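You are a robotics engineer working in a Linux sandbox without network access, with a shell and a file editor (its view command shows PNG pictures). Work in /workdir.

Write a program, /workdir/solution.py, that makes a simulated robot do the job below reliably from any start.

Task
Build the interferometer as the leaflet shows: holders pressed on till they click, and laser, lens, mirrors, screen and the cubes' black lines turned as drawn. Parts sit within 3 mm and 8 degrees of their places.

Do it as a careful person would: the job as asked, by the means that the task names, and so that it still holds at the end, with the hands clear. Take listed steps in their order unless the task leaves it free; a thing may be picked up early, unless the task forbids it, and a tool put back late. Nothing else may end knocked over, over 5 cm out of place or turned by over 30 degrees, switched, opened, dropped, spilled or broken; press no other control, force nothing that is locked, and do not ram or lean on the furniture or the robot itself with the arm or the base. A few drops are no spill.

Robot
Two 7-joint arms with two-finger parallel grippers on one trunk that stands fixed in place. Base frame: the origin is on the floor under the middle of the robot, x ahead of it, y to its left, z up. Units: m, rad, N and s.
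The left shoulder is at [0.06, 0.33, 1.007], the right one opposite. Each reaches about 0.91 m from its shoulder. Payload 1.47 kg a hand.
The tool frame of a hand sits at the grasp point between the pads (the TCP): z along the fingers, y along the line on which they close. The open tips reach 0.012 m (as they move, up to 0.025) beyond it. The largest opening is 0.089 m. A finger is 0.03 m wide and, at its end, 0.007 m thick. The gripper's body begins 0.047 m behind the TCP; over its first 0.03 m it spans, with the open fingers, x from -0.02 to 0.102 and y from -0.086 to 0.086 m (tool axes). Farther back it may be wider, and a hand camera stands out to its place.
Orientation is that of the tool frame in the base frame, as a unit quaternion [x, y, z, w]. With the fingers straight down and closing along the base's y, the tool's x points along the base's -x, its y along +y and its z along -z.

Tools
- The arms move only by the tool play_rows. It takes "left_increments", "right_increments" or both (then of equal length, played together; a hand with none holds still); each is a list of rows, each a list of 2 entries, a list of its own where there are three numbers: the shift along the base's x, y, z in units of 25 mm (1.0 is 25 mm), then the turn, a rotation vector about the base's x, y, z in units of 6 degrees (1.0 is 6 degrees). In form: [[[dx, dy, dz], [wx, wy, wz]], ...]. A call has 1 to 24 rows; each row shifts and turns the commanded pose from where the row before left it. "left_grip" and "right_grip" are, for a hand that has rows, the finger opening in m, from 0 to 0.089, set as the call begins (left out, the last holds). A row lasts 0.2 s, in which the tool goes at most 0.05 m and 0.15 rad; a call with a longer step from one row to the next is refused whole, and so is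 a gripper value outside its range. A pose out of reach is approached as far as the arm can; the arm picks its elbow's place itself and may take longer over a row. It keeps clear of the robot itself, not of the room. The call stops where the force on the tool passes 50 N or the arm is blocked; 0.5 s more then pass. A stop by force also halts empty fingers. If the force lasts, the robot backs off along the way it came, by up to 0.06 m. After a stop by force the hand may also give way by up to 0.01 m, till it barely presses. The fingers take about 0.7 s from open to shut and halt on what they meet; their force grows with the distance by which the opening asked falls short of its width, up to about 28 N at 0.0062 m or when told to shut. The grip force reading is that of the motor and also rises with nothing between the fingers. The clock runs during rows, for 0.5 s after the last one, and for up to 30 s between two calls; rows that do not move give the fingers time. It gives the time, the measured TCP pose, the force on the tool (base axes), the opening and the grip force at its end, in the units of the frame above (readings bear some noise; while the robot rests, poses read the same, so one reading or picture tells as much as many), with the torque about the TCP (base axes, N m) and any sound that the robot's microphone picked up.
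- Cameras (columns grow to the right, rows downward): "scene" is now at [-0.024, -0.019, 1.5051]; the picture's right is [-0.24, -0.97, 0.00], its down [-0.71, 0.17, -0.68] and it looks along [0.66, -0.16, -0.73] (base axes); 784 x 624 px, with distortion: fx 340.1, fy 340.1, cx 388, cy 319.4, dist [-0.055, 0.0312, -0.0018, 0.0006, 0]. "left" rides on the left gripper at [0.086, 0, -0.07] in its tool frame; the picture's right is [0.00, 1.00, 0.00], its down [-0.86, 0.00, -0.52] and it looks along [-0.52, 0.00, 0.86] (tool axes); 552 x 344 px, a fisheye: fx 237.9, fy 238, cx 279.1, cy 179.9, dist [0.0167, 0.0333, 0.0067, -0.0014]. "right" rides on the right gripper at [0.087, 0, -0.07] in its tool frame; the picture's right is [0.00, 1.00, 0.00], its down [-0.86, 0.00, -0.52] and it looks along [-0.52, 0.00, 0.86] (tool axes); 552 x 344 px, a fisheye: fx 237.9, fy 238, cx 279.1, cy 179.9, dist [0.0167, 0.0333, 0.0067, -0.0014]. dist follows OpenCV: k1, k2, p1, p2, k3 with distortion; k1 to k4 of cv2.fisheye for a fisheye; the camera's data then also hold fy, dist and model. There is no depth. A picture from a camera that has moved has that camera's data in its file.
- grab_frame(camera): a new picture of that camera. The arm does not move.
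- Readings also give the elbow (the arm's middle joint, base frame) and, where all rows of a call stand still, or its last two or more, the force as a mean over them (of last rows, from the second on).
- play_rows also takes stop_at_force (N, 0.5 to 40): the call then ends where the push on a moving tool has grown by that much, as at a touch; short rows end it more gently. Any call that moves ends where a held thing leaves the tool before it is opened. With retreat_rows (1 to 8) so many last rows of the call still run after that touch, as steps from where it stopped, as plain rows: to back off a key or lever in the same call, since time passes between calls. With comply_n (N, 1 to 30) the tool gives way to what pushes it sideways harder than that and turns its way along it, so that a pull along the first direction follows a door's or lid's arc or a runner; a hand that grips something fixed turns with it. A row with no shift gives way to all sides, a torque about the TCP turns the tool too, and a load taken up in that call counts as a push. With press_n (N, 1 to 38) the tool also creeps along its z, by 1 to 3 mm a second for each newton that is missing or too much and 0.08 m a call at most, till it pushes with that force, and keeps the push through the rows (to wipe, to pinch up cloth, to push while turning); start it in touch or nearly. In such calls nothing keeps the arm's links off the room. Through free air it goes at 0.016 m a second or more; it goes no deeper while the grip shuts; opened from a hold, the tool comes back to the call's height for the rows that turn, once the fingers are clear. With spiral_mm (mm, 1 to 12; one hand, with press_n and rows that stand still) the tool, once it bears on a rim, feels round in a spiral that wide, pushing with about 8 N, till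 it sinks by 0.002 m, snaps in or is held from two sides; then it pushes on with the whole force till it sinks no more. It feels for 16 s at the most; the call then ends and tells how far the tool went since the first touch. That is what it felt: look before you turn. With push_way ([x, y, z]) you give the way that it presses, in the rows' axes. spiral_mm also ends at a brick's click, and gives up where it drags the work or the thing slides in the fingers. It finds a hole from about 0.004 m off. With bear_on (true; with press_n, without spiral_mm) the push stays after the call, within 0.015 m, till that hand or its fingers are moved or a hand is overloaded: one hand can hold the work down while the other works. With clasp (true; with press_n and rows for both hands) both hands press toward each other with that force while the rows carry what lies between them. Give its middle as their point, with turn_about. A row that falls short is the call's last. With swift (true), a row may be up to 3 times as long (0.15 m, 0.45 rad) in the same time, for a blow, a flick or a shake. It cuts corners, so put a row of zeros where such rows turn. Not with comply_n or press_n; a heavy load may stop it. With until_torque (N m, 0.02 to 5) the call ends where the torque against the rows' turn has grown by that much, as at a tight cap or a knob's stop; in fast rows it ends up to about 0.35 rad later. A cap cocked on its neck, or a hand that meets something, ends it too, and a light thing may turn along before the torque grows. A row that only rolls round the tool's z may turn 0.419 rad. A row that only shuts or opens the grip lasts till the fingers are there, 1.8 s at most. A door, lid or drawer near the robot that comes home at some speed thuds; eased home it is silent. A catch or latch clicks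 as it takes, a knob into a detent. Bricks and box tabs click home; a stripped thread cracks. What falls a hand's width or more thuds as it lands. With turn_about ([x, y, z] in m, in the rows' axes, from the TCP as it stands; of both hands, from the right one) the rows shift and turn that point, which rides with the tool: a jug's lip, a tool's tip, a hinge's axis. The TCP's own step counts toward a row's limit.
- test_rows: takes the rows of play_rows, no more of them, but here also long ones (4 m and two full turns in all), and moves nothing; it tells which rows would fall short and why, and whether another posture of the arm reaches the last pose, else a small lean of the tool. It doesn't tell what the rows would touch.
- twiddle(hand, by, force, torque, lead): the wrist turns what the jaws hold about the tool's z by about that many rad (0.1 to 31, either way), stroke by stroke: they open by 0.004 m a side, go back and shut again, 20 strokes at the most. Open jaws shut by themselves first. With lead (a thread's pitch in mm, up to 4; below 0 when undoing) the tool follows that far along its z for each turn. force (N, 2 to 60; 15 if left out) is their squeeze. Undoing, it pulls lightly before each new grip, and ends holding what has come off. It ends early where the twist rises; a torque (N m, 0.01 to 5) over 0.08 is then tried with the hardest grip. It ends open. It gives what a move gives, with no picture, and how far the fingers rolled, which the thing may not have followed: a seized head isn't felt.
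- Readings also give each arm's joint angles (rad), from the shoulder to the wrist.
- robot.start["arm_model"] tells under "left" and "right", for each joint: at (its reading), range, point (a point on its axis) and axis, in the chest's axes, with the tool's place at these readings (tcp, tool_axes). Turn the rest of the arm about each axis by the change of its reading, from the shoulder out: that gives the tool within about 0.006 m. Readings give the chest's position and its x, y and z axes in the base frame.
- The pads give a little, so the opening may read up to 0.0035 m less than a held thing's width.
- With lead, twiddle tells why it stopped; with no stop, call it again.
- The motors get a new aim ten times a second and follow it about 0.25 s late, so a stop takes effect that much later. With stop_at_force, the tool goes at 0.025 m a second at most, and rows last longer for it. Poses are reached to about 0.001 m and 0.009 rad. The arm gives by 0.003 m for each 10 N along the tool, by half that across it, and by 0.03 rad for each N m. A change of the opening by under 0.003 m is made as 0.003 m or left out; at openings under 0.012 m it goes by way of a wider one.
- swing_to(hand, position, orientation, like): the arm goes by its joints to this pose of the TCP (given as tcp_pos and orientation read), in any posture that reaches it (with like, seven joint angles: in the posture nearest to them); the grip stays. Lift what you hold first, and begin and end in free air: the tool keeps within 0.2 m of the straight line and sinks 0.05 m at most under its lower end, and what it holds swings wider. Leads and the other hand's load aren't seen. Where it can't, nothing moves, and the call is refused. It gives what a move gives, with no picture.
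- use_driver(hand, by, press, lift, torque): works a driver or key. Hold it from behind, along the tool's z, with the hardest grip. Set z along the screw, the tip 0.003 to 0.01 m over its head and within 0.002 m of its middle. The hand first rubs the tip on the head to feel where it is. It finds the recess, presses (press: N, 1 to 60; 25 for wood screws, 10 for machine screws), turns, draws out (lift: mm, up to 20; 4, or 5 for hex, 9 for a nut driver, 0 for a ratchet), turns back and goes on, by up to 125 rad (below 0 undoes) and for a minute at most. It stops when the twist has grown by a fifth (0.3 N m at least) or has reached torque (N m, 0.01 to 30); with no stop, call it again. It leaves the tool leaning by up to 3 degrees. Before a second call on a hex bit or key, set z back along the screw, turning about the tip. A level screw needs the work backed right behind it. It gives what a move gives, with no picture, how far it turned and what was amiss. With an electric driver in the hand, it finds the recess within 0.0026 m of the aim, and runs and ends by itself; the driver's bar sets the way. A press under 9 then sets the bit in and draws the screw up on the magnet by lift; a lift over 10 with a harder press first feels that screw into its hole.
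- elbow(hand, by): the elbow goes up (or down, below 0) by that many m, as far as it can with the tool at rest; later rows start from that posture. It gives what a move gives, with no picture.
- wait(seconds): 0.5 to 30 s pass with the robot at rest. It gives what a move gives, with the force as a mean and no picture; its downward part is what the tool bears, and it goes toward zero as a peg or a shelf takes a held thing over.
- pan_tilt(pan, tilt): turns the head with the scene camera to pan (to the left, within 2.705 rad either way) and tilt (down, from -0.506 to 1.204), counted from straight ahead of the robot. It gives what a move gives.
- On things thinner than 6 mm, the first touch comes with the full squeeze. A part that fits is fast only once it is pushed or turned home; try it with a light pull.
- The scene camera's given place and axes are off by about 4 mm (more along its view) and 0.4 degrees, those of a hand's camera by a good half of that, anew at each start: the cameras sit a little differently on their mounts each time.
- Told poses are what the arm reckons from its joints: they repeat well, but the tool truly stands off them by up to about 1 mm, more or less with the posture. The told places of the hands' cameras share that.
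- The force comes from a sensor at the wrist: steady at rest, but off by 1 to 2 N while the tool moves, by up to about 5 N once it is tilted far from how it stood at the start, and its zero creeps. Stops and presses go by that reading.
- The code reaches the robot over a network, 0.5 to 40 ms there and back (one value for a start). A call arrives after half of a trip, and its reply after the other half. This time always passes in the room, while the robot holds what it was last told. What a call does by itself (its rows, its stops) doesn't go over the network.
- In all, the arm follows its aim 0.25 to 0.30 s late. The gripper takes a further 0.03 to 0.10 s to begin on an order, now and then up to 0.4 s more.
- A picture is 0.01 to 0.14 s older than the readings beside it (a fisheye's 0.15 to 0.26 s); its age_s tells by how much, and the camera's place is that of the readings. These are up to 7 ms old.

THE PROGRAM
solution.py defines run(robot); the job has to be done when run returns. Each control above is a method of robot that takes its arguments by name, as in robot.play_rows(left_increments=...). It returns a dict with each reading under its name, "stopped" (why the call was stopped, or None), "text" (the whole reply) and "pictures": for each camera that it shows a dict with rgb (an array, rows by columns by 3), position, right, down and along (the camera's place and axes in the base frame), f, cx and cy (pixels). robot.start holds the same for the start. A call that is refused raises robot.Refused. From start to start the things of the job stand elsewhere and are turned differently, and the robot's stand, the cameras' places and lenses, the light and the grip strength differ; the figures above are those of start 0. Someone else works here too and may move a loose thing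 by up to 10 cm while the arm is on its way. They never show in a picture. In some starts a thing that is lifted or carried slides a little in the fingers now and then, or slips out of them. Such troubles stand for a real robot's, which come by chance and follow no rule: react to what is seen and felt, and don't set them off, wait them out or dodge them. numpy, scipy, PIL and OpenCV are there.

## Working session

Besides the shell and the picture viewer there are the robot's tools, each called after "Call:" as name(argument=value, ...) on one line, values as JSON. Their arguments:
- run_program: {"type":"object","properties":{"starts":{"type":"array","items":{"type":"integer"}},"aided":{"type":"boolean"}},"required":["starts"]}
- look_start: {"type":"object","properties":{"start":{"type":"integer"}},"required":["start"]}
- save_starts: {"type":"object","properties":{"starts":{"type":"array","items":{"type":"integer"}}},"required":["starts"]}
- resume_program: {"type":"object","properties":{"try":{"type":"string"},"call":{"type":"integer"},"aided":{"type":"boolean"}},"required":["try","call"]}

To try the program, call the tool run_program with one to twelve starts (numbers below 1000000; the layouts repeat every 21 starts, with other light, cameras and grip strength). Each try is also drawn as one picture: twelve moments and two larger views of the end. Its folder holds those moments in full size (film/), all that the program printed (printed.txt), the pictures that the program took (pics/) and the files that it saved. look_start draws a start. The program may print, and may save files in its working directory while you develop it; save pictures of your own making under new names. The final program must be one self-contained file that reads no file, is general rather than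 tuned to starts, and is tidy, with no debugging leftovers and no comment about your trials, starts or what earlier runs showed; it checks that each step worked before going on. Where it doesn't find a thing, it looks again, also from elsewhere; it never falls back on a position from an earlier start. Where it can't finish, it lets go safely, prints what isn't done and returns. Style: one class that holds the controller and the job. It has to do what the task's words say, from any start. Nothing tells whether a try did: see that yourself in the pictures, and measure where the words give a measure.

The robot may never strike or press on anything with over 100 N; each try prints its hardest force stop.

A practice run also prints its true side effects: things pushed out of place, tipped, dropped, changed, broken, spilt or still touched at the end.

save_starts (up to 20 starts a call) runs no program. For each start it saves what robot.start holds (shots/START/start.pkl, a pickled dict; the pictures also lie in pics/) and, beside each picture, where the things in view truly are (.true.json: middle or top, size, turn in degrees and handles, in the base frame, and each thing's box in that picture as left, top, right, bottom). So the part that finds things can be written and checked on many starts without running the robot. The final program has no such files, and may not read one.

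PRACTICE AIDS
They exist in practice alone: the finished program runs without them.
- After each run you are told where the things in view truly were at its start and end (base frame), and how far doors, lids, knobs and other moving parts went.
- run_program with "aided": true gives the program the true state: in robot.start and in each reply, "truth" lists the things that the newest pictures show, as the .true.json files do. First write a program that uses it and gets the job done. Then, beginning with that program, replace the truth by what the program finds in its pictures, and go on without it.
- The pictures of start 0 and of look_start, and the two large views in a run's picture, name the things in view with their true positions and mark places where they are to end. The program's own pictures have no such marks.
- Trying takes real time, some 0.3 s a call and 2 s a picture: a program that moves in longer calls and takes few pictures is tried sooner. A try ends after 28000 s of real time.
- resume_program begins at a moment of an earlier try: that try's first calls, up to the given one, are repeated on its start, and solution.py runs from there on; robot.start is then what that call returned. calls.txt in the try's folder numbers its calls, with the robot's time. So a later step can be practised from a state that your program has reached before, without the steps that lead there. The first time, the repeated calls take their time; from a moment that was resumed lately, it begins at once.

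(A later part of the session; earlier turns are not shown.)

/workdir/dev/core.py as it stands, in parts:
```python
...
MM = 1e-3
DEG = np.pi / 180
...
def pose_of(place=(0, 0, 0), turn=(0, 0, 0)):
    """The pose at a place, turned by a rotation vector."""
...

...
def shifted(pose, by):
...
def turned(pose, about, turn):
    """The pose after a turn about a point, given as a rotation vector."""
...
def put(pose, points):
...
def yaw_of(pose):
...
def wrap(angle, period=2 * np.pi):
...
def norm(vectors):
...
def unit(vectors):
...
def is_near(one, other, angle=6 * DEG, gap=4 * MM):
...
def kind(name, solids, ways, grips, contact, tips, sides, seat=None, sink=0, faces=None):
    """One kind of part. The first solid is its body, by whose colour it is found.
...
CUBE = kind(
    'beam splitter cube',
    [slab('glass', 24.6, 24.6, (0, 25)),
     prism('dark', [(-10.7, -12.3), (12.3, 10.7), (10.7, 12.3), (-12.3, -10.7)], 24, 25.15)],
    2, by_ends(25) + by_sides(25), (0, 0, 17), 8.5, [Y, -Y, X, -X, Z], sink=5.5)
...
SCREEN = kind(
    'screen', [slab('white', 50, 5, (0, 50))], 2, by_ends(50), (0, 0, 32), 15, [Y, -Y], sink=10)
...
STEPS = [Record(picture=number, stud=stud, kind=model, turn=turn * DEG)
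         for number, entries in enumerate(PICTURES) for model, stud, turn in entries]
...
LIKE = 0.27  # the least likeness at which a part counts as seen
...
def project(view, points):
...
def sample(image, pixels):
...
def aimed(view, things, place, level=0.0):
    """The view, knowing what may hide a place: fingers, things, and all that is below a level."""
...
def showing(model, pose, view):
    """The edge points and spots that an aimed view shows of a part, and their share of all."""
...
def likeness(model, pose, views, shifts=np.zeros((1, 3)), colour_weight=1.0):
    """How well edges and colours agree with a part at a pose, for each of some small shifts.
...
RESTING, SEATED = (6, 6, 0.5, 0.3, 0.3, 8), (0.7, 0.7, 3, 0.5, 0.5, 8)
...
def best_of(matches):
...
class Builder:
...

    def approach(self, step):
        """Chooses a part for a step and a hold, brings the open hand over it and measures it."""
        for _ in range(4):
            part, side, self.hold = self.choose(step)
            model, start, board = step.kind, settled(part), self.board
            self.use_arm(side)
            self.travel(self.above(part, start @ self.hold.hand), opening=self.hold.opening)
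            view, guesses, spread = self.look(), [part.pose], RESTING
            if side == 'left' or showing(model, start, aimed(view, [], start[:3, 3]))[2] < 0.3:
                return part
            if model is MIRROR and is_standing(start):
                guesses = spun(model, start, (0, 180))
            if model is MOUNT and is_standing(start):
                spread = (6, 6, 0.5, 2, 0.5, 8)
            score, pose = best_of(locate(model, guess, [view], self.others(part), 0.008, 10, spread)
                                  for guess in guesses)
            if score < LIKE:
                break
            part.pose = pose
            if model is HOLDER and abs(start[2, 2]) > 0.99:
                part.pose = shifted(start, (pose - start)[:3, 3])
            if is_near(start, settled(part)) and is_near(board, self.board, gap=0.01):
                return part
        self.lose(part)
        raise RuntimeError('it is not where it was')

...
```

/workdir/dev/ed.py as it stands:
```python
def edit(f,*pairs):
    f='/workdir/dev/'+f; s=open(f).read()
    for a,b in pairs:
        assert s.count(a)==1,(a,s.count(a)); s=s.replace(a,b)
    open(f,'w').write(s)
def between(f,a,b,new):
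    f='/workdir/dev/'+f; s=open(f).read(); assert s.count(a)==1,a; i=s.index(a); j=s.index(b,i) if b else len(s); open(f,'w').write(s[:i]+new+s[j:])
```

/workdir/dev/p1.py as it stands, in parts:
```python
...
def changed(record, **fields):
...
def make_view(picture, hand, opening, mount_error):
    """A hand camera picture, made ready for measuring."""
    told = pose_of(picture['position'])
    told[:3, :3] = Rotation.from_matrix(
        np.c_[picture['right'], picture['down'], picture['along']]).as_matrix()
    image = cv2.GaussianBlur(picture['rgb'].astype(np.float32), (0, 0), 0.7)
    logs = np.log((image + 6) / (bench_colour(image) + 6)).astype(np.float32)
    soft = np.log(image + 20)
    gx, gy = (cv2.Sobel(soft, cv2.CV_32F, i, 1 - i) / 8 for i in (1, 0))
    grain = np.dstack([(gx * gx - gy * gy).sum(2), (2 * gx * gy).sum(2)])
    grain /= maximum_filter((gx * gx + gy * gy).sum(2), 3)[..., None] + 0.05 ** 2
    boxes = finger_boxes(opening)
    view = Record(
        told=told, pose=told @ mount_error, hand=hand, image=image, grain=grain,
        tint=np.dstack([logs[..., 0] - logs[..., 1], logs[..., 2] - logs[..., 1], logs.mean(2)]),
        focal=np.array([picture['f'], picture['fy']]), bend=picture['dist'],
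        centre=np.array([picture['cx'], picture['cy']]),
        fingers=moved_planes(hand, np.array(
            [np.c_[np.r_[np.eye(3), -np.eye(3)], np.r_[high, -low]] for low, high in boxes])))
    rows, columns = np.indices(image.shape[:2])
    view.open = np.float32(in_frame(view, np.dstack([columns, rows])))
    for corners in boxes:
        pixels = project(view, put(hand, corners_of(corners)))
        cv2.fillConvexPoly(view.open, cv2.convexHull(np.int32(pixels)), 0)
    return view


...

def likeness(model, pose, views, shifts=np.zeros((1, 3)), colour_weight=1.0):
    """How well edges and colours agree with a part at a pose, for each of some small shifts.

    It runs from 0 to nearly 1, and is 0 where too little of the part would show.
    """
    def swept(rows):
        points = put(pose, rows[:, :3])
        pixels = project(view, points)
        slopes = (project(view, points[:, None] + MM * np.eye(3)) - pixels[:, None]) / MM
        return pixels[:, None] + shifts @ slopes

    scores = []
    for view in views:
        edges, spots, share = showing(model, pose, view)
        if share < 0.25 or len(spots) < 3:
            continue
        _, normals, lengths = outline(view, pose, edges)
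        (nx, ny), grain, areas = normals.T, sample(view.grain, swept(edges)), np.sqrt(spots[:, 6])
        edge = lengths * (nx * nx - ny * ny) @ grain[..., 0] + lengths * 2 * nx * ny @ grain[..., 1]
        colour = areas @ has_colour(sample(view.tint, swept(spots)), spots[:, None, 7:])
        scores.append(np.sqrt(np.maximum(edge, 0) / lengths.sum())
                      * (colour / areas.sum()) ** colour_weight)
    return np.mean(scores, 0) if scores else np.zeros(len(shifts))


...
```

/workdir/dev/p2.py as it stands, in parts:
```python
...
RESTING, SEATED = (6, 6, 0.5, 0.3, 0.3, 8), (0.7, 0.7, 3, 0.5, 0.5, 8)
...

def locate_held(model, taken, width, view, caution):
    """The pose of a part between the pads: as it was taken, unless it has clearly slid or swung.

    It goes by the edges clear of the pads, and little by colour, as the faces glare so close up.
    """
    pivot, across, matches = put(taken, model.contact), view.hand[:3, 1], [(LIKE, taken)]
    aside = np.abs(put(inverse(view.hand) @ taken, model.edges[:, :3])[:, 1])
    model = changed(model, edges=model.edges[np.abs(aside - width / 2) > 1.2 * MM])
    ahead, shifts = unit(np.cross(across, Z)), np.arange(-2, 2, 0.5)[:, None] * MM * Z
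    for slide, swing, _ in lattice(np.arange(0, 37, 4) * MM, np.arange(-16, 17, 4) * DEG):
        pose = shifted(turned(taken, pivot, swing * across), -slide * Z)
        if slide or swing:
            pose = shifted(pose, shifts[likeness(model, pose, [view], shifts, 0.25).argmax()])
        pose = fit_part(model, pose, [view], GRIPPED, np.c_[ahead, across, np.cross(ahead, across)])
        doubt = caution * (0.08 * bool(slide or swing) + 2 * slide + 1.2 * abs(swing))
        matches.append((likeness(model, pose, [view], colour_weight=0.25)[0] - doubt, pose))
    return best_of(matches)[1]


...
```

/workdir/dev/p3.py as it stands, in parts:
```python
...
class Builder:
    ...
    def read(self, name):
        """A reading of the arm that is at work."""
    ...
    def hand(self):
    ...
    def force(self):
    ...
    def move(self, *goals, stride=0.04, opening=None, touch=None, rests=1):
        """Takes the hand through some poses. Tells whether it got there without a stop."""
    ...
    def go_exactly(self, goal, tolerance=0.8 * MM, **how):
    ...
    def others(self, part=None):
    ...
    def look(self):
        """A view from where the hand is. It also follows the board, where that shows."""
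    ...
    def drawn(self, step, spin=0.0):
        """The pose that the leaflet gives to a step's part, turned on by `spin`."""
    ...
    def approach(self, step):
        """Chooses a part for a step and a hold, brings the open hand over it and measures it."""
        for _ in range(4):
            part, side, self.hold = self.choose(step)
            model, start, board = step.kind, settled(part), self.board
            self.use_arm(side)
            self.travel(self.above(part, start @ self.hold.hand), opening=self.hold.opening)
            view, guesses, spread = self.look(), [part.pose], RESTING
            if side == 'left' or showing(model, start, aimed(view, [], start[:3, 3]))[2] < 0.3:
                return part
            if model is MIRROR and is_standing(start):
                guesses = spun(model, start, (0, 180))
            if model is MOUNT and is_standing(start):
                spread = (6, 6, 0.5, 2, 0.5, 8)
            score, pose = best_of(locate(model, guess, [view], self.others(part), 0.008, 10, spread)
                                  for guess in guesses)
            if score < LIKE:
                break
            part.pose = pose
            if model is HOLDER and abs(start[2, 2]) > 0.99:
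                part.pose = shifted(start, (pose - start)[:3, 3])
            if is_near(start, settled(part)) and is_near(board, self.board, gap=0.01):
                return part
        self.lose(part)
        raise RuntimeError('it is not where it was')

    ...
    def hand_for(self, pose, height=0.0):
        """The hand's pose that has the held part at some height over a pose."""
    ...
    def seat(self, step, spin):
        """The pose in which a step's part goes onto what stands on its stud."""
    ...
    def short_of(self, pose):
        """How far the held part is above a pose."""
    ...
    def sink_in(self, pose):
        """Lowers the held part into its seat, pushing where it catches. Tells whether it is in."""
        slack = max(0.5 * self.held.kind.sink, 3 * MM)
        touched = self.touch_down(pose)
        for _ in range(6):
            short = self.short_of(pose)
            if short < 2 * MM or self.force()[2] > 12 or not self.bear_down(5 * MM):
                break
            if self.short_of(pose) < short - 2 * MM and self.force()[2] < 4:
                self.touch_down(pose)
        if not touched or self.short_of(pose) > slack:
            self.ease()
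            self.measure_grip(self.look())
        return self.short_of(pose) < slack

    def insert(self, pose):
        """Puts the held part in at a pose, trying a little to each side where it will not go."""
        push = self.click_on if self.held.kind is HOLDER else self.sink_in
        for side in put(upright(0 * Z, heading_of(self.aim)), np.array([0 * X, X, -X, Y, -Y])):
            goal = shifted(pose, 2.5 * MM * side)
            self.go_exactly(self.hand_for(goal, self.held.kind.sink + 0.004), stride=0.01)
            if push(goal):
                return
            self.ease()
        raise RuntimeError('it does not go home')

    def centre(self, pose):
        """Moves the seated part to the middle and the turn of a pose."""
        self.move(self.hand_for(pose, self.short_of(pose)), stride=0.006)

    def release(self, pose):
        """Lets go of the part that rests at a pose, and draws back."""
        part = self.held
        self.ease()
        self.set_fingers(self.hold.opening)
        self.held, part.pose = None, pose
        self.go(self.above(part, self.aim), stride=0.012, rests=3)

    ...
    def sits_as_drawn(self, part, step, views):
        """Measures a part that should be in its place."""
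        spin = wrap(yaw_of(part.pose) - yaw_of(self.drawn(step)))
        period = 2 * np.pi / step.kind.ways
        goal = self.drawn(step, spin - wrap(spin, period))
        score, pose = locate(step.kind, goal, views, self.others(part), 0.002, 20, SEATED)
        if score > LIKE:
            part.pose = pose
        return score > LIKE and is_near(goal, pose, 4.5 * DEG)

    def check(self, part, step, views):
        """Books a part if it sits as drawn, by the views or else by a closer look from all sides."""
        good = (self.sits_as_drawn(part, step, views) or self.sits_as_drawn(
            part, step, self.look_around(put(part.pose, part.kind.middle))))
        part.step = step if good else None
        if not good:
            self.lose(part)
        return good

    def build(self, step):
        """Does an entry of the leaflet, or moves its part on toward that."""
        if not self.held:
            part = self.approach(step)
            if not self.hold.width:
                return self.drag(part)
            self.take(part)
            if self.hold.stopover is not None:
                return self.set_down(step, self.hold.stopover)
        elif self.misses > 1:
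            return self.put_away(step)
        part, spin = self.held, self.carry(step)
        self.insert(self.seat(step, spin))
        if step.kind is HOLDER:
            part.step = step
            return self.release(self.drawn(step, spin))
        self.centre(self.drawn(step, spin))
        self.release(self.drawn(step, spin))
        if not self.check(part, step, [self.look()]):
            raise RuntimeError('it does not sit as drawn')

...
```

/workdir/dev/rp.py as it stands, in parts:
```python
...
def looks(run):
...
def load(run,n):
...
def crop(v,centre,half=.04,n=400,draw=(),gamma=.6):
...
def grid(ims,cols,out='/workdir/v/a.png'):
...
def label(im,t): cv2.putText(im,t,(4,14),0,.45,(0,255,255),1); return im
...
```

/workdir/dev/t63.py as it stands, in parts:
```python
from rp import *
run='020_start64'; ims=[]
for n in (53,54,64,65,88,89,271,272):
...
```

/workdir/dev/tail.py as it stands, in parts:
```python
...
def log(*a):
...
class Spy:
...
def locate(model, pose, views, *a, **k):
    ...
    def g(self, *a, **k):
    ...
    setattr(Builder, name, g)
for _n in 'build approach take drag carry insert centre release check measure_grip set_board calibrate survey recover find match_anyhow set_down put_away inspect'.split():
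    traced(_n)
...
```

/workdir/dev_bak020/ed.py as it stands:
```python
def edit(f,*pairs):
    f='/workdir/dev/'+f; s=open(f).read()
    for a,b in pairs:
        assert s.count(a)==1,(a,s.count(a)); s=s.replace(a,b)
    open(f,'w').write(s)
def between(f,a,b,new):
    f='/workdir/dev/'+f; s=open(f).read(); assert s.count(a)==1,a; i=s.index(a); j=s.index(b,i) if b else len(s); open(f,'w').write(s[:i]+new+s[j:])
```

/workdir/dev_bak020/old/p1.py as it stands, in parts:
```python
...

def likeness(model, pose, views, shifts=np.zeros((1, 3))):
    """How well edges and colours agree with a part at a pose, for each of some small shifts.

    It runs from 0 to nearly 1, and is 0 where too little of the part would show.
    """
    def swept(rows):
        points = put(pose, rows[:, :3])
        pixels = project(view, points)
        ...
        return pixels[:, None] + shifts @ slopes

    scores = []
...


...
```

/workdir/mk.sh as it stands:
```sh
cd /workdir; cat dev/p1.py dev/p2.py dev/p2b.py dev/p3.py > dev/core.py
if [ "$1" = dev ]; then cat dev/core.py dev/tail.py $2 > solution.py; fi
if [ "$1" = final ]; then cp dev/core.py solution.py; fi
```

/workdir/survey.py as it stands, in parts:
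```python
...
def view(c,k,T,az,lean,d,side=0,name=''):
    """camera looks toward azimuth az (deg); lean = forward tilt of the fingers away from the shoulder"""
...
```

```bash
cd /workdir && grep TRUTH $(ls -d runs/*_start64 | tail -1)/log.txt
```

```text
TRUTH (1.5, 0) in [-0.1 0.4] off [1.8 0.8] F [-0.6 0.2] -> 8 0.798 1 0.802 seen -8.0
TRUTH (1.5, 1) in [0.0 0.3] off [1.2 0.4] F [-1.1 -0.5] -> 7 0.799 1 0.802 seen -8.0
TRUTH (-1.5, 0) in [-0.0 0.3] off [-1.1 0.2] F [1.2 0.3] -> 5 0.805 0 0.803 seen 5.5
TRUTH (-1.5, 1) in [-0.0 0.9] off [-0.9 -0.2] F [0.1 -0.2] -> 0 0.803 0 0.802 seen 0.5
TRUTH (0, -1.5) in [-0.1 1.1] off [0.3 0.3] F [-0.3 2.5] -> 1 0.802 0 0.802 seen -1.5
TRUTH (0, 0) in [-0.1 0.7] off [0.1 -0.9] F [-0.1 0.2] -> 0 0.803 0 0.803 seen 1.0
TRUTH (0, 1) in [-0.0 0.4] off [0.2 0.9] F [0.1 -0.2] -> 0 0.803 0 0.803 seen 1.0
TRUTH (2.5, 1) in [0.2 0.7] off [1.4 0.5] F [-2.4 -0.1] -> 4 0.804 0 0.802 seen 3.5
TRUTH (2.5, 0) in [-0.1 0.3] off [1.2 0.4] F [-3.3 1.4] -> 1 0.803 0 0.802 seen 0.5
TRUTH (-2.5, 1) in [-0.1 0.5] off [-2.2 0.5] F [1.5 -0.6] -> 7 0.805 0 0.803 seen 7.0
TRUTH (-2.5, 0) in [-0.1 0.5] off [-2.0 0.1] F [1.6 0.5] -> 7 0.805 0 0.803 seen 7.0
TRUTH (0, -1.5) in [-0.1 0.5] off [0.7 -0.2] F [-0.7 2.9] -> 1 0.802 0 0.802 seen 1.0
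TRUTH (0, 0) in [-0.3 0.6] off [0.7 0.5] F [-0.2 0.2] -> 0 0.803 0 0.802 seen 1.0
TRUTH (0, 1) in [-0.2 0.8] off [1.1 1.3] F [-0.2 0.1] -> 1 0.802 0 0.802 seen 0.5
TRUTH (1.5, 0) in [-0.1 0.6] off [0.8 -0.1] F [-2.7 1.0] -> 2 0.803 0 0.802 seen -1.5
TRUTH (1.5, 1) in [-0.0 0.8] off [1.3 -0.4] F [-0.9 -0.2] -> 7 0.8 0 0.802 seen -7.5
TRUTH (-1.5, 0) in [0.0 0.6] off [-1.2 -0.1] F [0.0 0.4] -> 0 0.803 0 0.803 seen -1.5
TRUTH (-1.5, 1) in [-0.0 0.5] off [-1.0 -0.3] F [-0.2 -0.2] -> 0 0.803 0 0.803 seen 1.5
```

```bash
cd /workdir && export OMP_NUM_THREADS=1 OPENBLAS_NUM_THREADS=1 && python3 - <<'E'
import sys; sys.path.insert(0,'dev')
from ed import *
between('p3.py','    def centre(self, pose):','    def release(','''    def square(self, pose):
        """Gives the seated part the turn of a pose, and moves it off the walls of its seat.

        A part that bears on a wall springs back when it is let go, and may stay leaning.
        """
        seated = self.hand() @ self.grip
        spin = wrap(yaw_of(pose) - yaw_of(seated))
        self.move(turned(self.hand(), seated[:3, 3], spin * Z), stride=0.006, rests=3)
        for _ in range(6):
            push = self.force() * [1, 1, 0]
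            if norm(push) > 0.35:
                self.move(shifted(self.aim, min(0.3 + 0.3 * norm(push), 1) * MM * unit(push)), rests=3)

''')
edit('p3.py',("        self.centre(self.drawn(step, spin))\n","        self.square(self.drawn(step, spin))\n"),
("        return self.short_of(pose) < slack\n","        return abs(self.short_of(pose)) < slack\n"),
("""            self.go_exactly(self.hand_for(goal, self.held.kind.sink + 0.004), stride=0.01)
""","""            self.go_exactly(self.hand_for(goal, self.held.kind.sink + 0.004), stride=0.01, rests=3)
            if norm(self.force()) < 1.5:
                self.tare = self.read('force')
"""),
("""        score, pose = locate(step.kind, goal, views, self.others(part), 0.002, 20, SEATED)
        if score > LIKE:
            part.pose = pose
        return score > LIKE and is_near(goal, pose, 4.5 * DEG)
""","""        leans, top = (0, 3.5, -3.5, 7, -7) if step.kind is SCREEN else [0], pose_of(step.kind.height * Z)
        score, pose = best_of(locate(step.kind, goal @ pose_of(turn=lean * DEG * X), views,
                                     self.others(part), 0.002, 20, SEATED) for lean in leans)
        if score > LIKE:
            part.pose = pose
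        return score > LIKE and is_near(goal @ top, pose @ top, 4.5 * DEG)
"""))
edit('tail.py',('insert centre release','insert square release'))
E
sh mk.sh; cat > dev/t65.py <<'E'
from rp import *
step=[s for s in STEPS if s.kind is SCREEN][0]
def test(run,ns):
    views=[load(run,n)[1] for n in ns]; b=load(run,ns[-1])[0]; part=[p for p in b.parts if p.kind is SCREEN][0]; b.held=None
    ok=b.sits_as_drawn(part,step,views); g=b.drawn(step); top=(put(part.pose,.05*Z)-put(g,.05*Z))@g[:3,:3]/MM
    print(run,ns,ok,'top',top.round(1),'lean %.1f'%(part.pose[:3,2]@g[:3,1]/DEG),'yaw %.1f'%(wrap(yaw_of(part.pose)-yaw_of(g),np.pi)/DEG))
for ns in ([55],[56,57,58,59],[66],[67,68,69,70],[78,79],[90],[91,92,93,94],[273],[275,276]): test('020_start64',ns)
for s in (56,57,58,59,61,63,65,66):
    run='020_start%d'%s
    test(run,[n for n,L in enumerate(looks(run)) if L['step'].startswith('screen@') and L['phase']=='release']); n=len(looks(run)); test(run,[n-2,n-1])
E
python3 dev/t65.py
```

```text
020_start64 [55] False top [ 0.3 -8.  -0.8] lean -7.0 yaw 0.1
020_start64 [56, 57, 58, 59] False top [ 0.3 -6.9  0.6] lean -6.5 yaw -0.2
020_start64 [66] False top [ 0.5 -6.5  0.9] lean -3.6 yaw 2.2
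020_start64 [67, 68, 69, 70] False top [-0.3 -7.   0.4] lean -6.8 yaw -0.4
020_start64 [78, 79] False top [ 1.2 -7.3 -1.4] lean -3.5 yaw -0.2
020_start64 [90] False top [ 0.9 -6.3 -0.6] lean -7.0 yaw -0.3
020_start64 [91, 92, 93, 94] False top [ 0.9 -6.   0.7] lean -4.0 yaw 0.6
020_start64 [273] True top [ 0.4 -1.  -0.5] lean -0.0 yaw -0.5
020_start64 [275, 276] True top [ 0.9 -1.4 -0.3] lean -3.4 yaw -0.1
020_start56 [55] True top [0.1 0.2 0.1] lean 3.4 yaw -1.1
020_start56 [71, 72] True top [-0.1  0.5 -0.4] lean -0.0 yaw -1.1
020_start57 [57] True top [ 0.1 -1.1 -1.1] lean -3.5 yaw 0.4
020_start57 [65, 66] True top [ 0.7  0.3 -1.2] lean -0.2 yaw -0.1
020_start58 [57] True top [ 0.6 -0.8 -0.2] lean 0.0 yaw -1.0
020_start58 [65, 66] True top [ 0.4  0.2 -0.7] lean -0.1 yaw 0.8
020_start59 [57] True top [ 0.9 -0.3 -0.4] lean 0.0 yaw -0.3
020_start59 [65, 66] True top [ 0.9 -0.5 -0.9] lean -3.5 yaw 0.4
020_start61 [55] True top [ 0.9 -1.3 -0.5] lean -3.5 yaw 0.8
020_start61 [63, 64] True top [ 0.9 -0.1 -0.6] lean -3.5 yaw 0.0
020_start63 [55] True top [ 0.5  0.5 -0.1] lean -0.0 yaw -2.0
020_start63 [63, 64] True top [ 0.7  0.3 -0.7] lean -0.1 yaw 0.4
020_start65 [82] True top [0.1 0.6 0.4] lean 3.4 yaw 0.5
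020_start65 [102, 103] True top [ 0.9  0.4 -1.3] lean -0.1 yaw 0.2
020_start66 [55] True top [ 0.4  0.4 -0.5] lean 0.0 yaw 0.2
020_start66 [63, 64] True top [ 0.5  0.2 -0.4] lean -0.1 yaw 0.4
```

```bash
cd /workdir && export OMP_NUM_THREADS=1 OPENBLAS_NUM_THREADS=1 && python3 - <<'E'
import sys; sys.path.insert(0,'dev')
from ed import *
between('p3.py','        leans, top = ','    def check(','''        score, pose = locate_seated(step.kind, goal, views, self.others(part))
        if score > LIKE:
            part.pose = pose
        top = pose_of(step.kind.height * Z)
        return score > LIKE and is_near(goal @ top, pose @ top, 5 * DEG)

''')
edit('p2.py',('def locate_held(','''def locate_seated(model, seat, views, things):
    """The score and pose of a part with its foot at a seat. The screen may lean in its slot."""
    matches = [locate(model, seat @ pose_of(turn=lean * DEG * X), views, things, 0.002, 20, SEATED)
               for lean in ((0, 3.5, -3.5, 7, -7) if model is SCREEN else [0])]
    return max(matches, key=lambda match: match[0] - 50 * norm((match[1] - seat)[:2, 3]))


def locate_held('''))
E
sh mk.sh; python3 dev/t65.py | cut -c10-
```

```text
64 [55] False top [ 0.3 -8.  -0.8] lean -7.0 yaw 0.1
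64 [56, 57, 58, 59] False top [ 0.3 -6.9  0.6] lean -6.5 yaw -0.2
64 [66] False top [ 0.5 -7.  -0.1] lean -7.0 yaw 2.2
64 [67, 68, 69, 70] False top [-0.3 -7.   0.4] lean -6.8 yaw -0.4
64 [78, 79] False top [ 1.1 -7.4 -1.3] lean -7.1 yaw 0.3
64 [90] False top [ 0.9 -6.3 -0.6] lean -7.0 yaw -0.3
64 [91, 92, 93, 94] False top [ 0.9 -6.2  0.8] lean -6.5 yaw 0.6
64 [273] True top [ 0.4 -1.  -0.5] lean -0.0 yaw -0.5
64 [275, 276] True top [ 0.9 -1.4 -0.3] lean -3.4 yaw -0.1
56 [55] True top [-0.  -1.   0.5] lean -0.0 yaw -0.8
56 [71, 72] True top [-0.1  0.5 -0.4] lean -0.0 yaw -1.1
57 [57] True top [-0.1 -0.1  0.5] lean -0.1 yaw 0.6
57 [65, 66] True top [ 0.7  0.3 -1.2] lean -0.2 yaw -0.1
58 [57] True top [ 0.6 -0.8 -0.2] lean 0.0 yaw -1.0
58 [65, 66] True top [ 0.4  0.2 -0.7] lean -0.1 yaw 0.8
59 [57] True top [ 0.9 -0.3 -0.4] lean 0.0 yaw -0.3
59 [65, 66] True top [-0.9 -0.5 -0.7] lean 0.0 yaw 0.5
61 [55] True top [ 0.9 -0.8  0.3] lean -0.1 yaw 1.0
61 [63, 64] True top [ 0.5 -0.2 -0. ] lean -0.1 yaw 0.1
63 [55] True top [ 0.5  0.5 -0.1] lean -0.0 yaw -2.0
63 [63, 64] True top [ 0.7  0.3 -0.7] lean -0.1 yaw 0.4
65 [82] True top [ 0.   0.  -0.6] lean 0.1 yaw 0.6
65 [102, 103] True top [ 0.9  0.4 -1.3] lean -0.1 yaw 0.2
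66 [55] True top [ 0.4  0.4 -0.5] lean 0.0 yaw 0.2
66 [63, 64] True top [ 0.5  0.2 -0.4] lean -0.1 yaw 0.4
```

```bash
cd /workdir && python3 dev/brief.py 020_start56 | grep -E "nearmi|farmir" | grep -v holder| cut -c1-230; python3 dev/brief.py -s 020_start65 | cut -c1-330; echo; for s in 56 57 58 59 61 63 64 65 66; do python3 dev/brief.py 020_start$s | grep -v "^mirror" | grep -E " [ACS]\.[0-3]" | sed -E 's/P\[[^]]*\]//' | cut -c1-110 | sed "s/^/$s /"; done
```

```text
kinemat@farmir A.54 L13 S.64 P[0.5:-1 8.8:-1T 13.1:-2 37.0:0T] C.57
kinemat@nearmi A.59 L5 G(-1.2,-0.2|-1.7) S.73 P[0.2:-2 -0.8:-1 35.6:-0T] C.50
mirrors@farmir A.63 A.30(-0.7,-5.7,0.0|1.8) L0 S.61 P[12.6:-0T] C.66(0.2,1.6,0.2|6.1) C.70(0.2,2.0,-0.2|2.2)
mirrors@nearmi A.64(-0.3,-1.8,-0.1|-2.2) A.35(1.8,-10.9,0.1|4.0) L0 S.51 P[-0.2:-1 11.7:-0T] C.78(-0.1,1.6,0.2|4.1)
#### 020_start65
cubetab@firstc A.81 L0 !! stopped in row 5 (right hand): the held thing left the tool
cubetab@firstc any.75 found 0.75 at [602 -39 797] up [-0.00 0.02 1.00] fi.83 L0 S.71 P[35.3:0T] C.82
kinemat@farmir A.52 L15 G(-0.4,-0.3|-1.7) S.68(0.5,0.6,1.7|-5.0) P[8.8:-1T 12.0:-0 36.7:-0T] C.57(-0.2,-0.2,-1.6|0.3)
laser@laser A.76 L5 !! stopped in row 5 (right hand): the held thing left the tool
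laser@laser any.46 any.61 found 0.61 at [572 -322 753] up [-0.02 -0.01 -1.00] fi.66 L7 STOPOVER right w60 [580 -730 765] up [-0.0 0.0 -1.0] SET_DOWN
laser@laser any.69 found 0.69 at [579 -734 753] up [-0.00 -0.00 -1.00] fi.47(-1.8,-0.0,0.4|0.1) L36 STOPOVER right w18 [586 -719 765] up [1.0 0.0 0.0] SET_DOWN
laser@laser any.55 found 0.55 at [580 -731 770] up [1.00 0.01 -0.01] fi.60 L25 STOPOVER right w18 [580 -730 740] up [0.0 0.0 1.0] SET_DOWN
screen@screen A.65 L10 G(-1.1,4.5|-0.6) S.68 P[14.1:0T] C.75
laser@laser any.65 found 0.65 at [576 -732 753] up [-0.02 -0.01 1.00] fi.73 L0 S.80 P[0.4:-1 10.6:0T] C.73
mirrors@nearmi A.66 A.30(-0.1,-6.8,0.1|2.1) L0 !! stopped in row 21 (right hand): the held thing left the too
mirrors@nearmi any.73 found 0.73 at [614 -438 758] up [-0.01 0.01 1.00] fi.86 fi.31(-1.7,-7.8,-0.1|-0.4) L0 G(-0.6,0.3|-1.5) S.53 P[12.9:0T] C.81(-0.4,2.1,-0.2|0.0)
inspect@inspec C.82 C.74 C.74(0.2,1.6,0.4|-0.6) C.70(-0.8,2.2,0.2|0.3) C.68 C.56 C.63
#433 t907

56 cubetab@second A.78 L32 S.00(-4.1,-3.2,-0.0|-5.0)  C.73
58 kinemat@nearmi A.61 L38 S.00(-3.7,0.3,-0.0|0.0) S.00(-3.7,0.3,-0.0|-0.0)  C.63(0.3,0.6,-2.6|0.7)
58 beamspl@second A.36 L0 S.75  C.76
58 screen@screen A.32 L2 S.62  C.73
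61 beamspl@second A.37 L0 S.75  C.76
61 laser@laser A.83 L43 S.00(-2.8,1.4,-0.0|-30.0)  C.79
63 cubetab@second A.77 L30 S.00(-0.8,-3.6,-0.0|-0.0)  C.75(0.2,-0.1,-1.9|-0.5)
64 cubetab@second A.86 L38 S.00(-3.7,-1.1,0.0|0.0)  C.84(-0.1,-0.3,-1.6|0.1)
65 cubetab@second A.81 L32 S.00(-0.9,-3.6,-0.0|-0.0) S.00(-0.9,-3.6,-0.0|-0.0)  C.81
66 cubetab@firstc A.88 L40 G(-1.1,1.5|-0.1) S.00(-3.5,1.3,0.0|-0.0)  C.83
```

```bash
cd /workdir && export OMP_NUM_THREADS=1 OPENBLAS_NUM_THREADS=1 && cat > dev/t63.py <<'E'
from rp import *
ims=[]
for run,st,kind in (('019_start55','screen@',SCREEN),('020_start58','screen@',SCREEN),('020_start58','beam splitter cube@second',CUBE),('020_start61','beam splitter cube@second',CUBE)):
    n=[n for n,L in enumerate(looks(run)) if L['step'].startswith(st) and L['phase']=='approach'][0]
    b,v,L=load(run,n); p=min([p for p in b.parts if p.kind is kind],key=lambda p:norm((p.pose-L['hand'])[:2,3]))
    s,g=locate(kind,p.pose,[v],b.others(p),.008,10)
    sight=aimed(v,b.others(p),put(g,kind.middle),g[2,3]+kind.sink if kind is SCREEN else 0)
    sp=showing(kind,g,sight)[1]; t=sample(v.tint,project(v,put(g,sp[:,:3])))
    print(run,'%.2f edge only %.2f'%(s,likeness(kind,g,[sight],colour_weight=0)[0]),np.percentile(t,[10,50,90],axis=0).round(2).T.tolist())
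    ims.append(label(crop(v,put(g,kind.middle),.045,300,[(kind,g,(0,0,255))],gamma=1),str(n)))
grid(ims,4)
E
python3 dev/t63.py
```

```text
019_start55 0.32 edge only 0.67 [[0.17, 0.35, 0.4], [-0.1, -0.0, 0.17], [-0.05, 0.08, 0.13]]
020_start58 0.32 edge only 0.63 [[0.18, 0.33, 0.35], [-0.06, -0.03, 0.15], [-0.06, 0.22, 0.4]]
020_start58 0.36 edge only 0.77 [[0.04, 0.26, 0.31], [-0.06, -0.01, 0.01], [-0.4, 0.13, 0.66]]
020_start61 0.37 edge only 0.78 [[0.04, 0.26, 0.32], [-0.05, 0.0, 0.02], [-0.48, 0.04, 0.6]]
```

View /workdir/v/a.png

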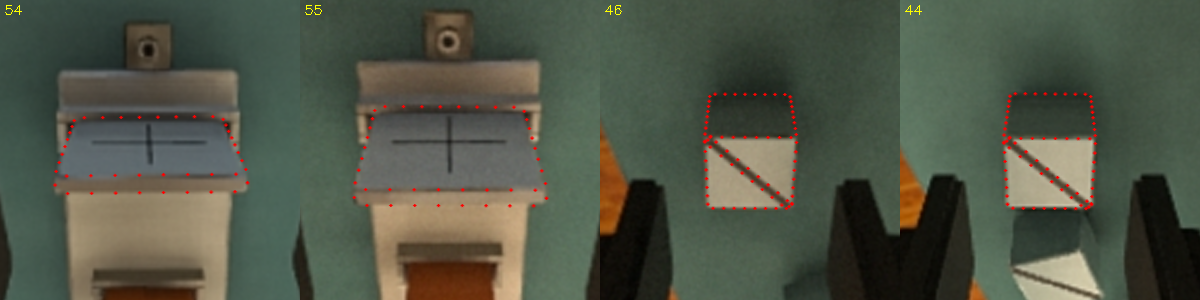

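```bash
cd /workdir && export OMP_NUM_THREADS=1 OPENBLAS_NUM_THREADS=1 && python3 - <<'E'
import sys; sys.path.insert(0,'dev')
from ed import *
edit('p1.py',("shifts=np.zeros((1, 3)), colour_weight=1.0):","shifts=np.zeros((1, 3))):"),("** colour_weight)","** view.colour_weight)"),
("        centre=np.array([picture['cx'], picture['cy']]),\n","        centre=np.array([picture['cx'], picture['cy']]), colour_weight=1.0,\n"))
edit('p2.py',("[view], shifts, 0.25)","[view], shifts)"),("[view], colour_weight=0.25)","[view])"),
("    ahead, shifts = unit(np.cross(across, Z))","    view = changed(view, colour_weight=0.25)\n    ahead, shifts = unit(np.cross(across, Z))"))
edit('p3.py',("view, guesses, spread = self.look(), [part.pose], RESTING","view, guesses, spread = changed(self.look(), colour_weight=0.6), [part.pose], RESTING"))
import glob,collections,numpy as np
S=collections.defaultdict(list)
for f in sorted(glob.glob('runs/01[2-9]_*/log.txt')+glob.glob('runs/020_*/log.txt')):
    for l in open(f):
        if l.startswith('    parts'):
            import re
            ps=re.findall(r'([a-z ]+):(\S+)',l[9:])
            if len(ps)!=20: print(f,len(ps))
            for k,s in ps: S[k.strip()].append(float(s))
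for k,v in S.items(): print(k,len(v),np.sort(v)[:4],np.median(v))
E
sh mk.sh dev; python3 dev/lint.py | head -2
```

```text
cube ta 86 [0.61 0.62 0.62 0.62] 0.655
screen 86 [0.4  0.47 0.47 0.49] 0.595
laser 43 [0.47 0.51 0.51 0.52] 0.62
mirror 86 [0.42 0.44 0.45 0.49] 0.62
beam sp 86 [0.4  0.41 0.41 0.41] 0.5
laser c 43 [0.61 0.62 0.62 0.63] 0.66
kinemat 86 [0.34 0.35 0.35 0.35] 0.425
holder 301 [0.35 0.41 0.42 0.42] 0.52
lens po 43 [0.47 0.48 0.49 0.49] 0.53
unused globals []
unknown attrs set() unused set()
```

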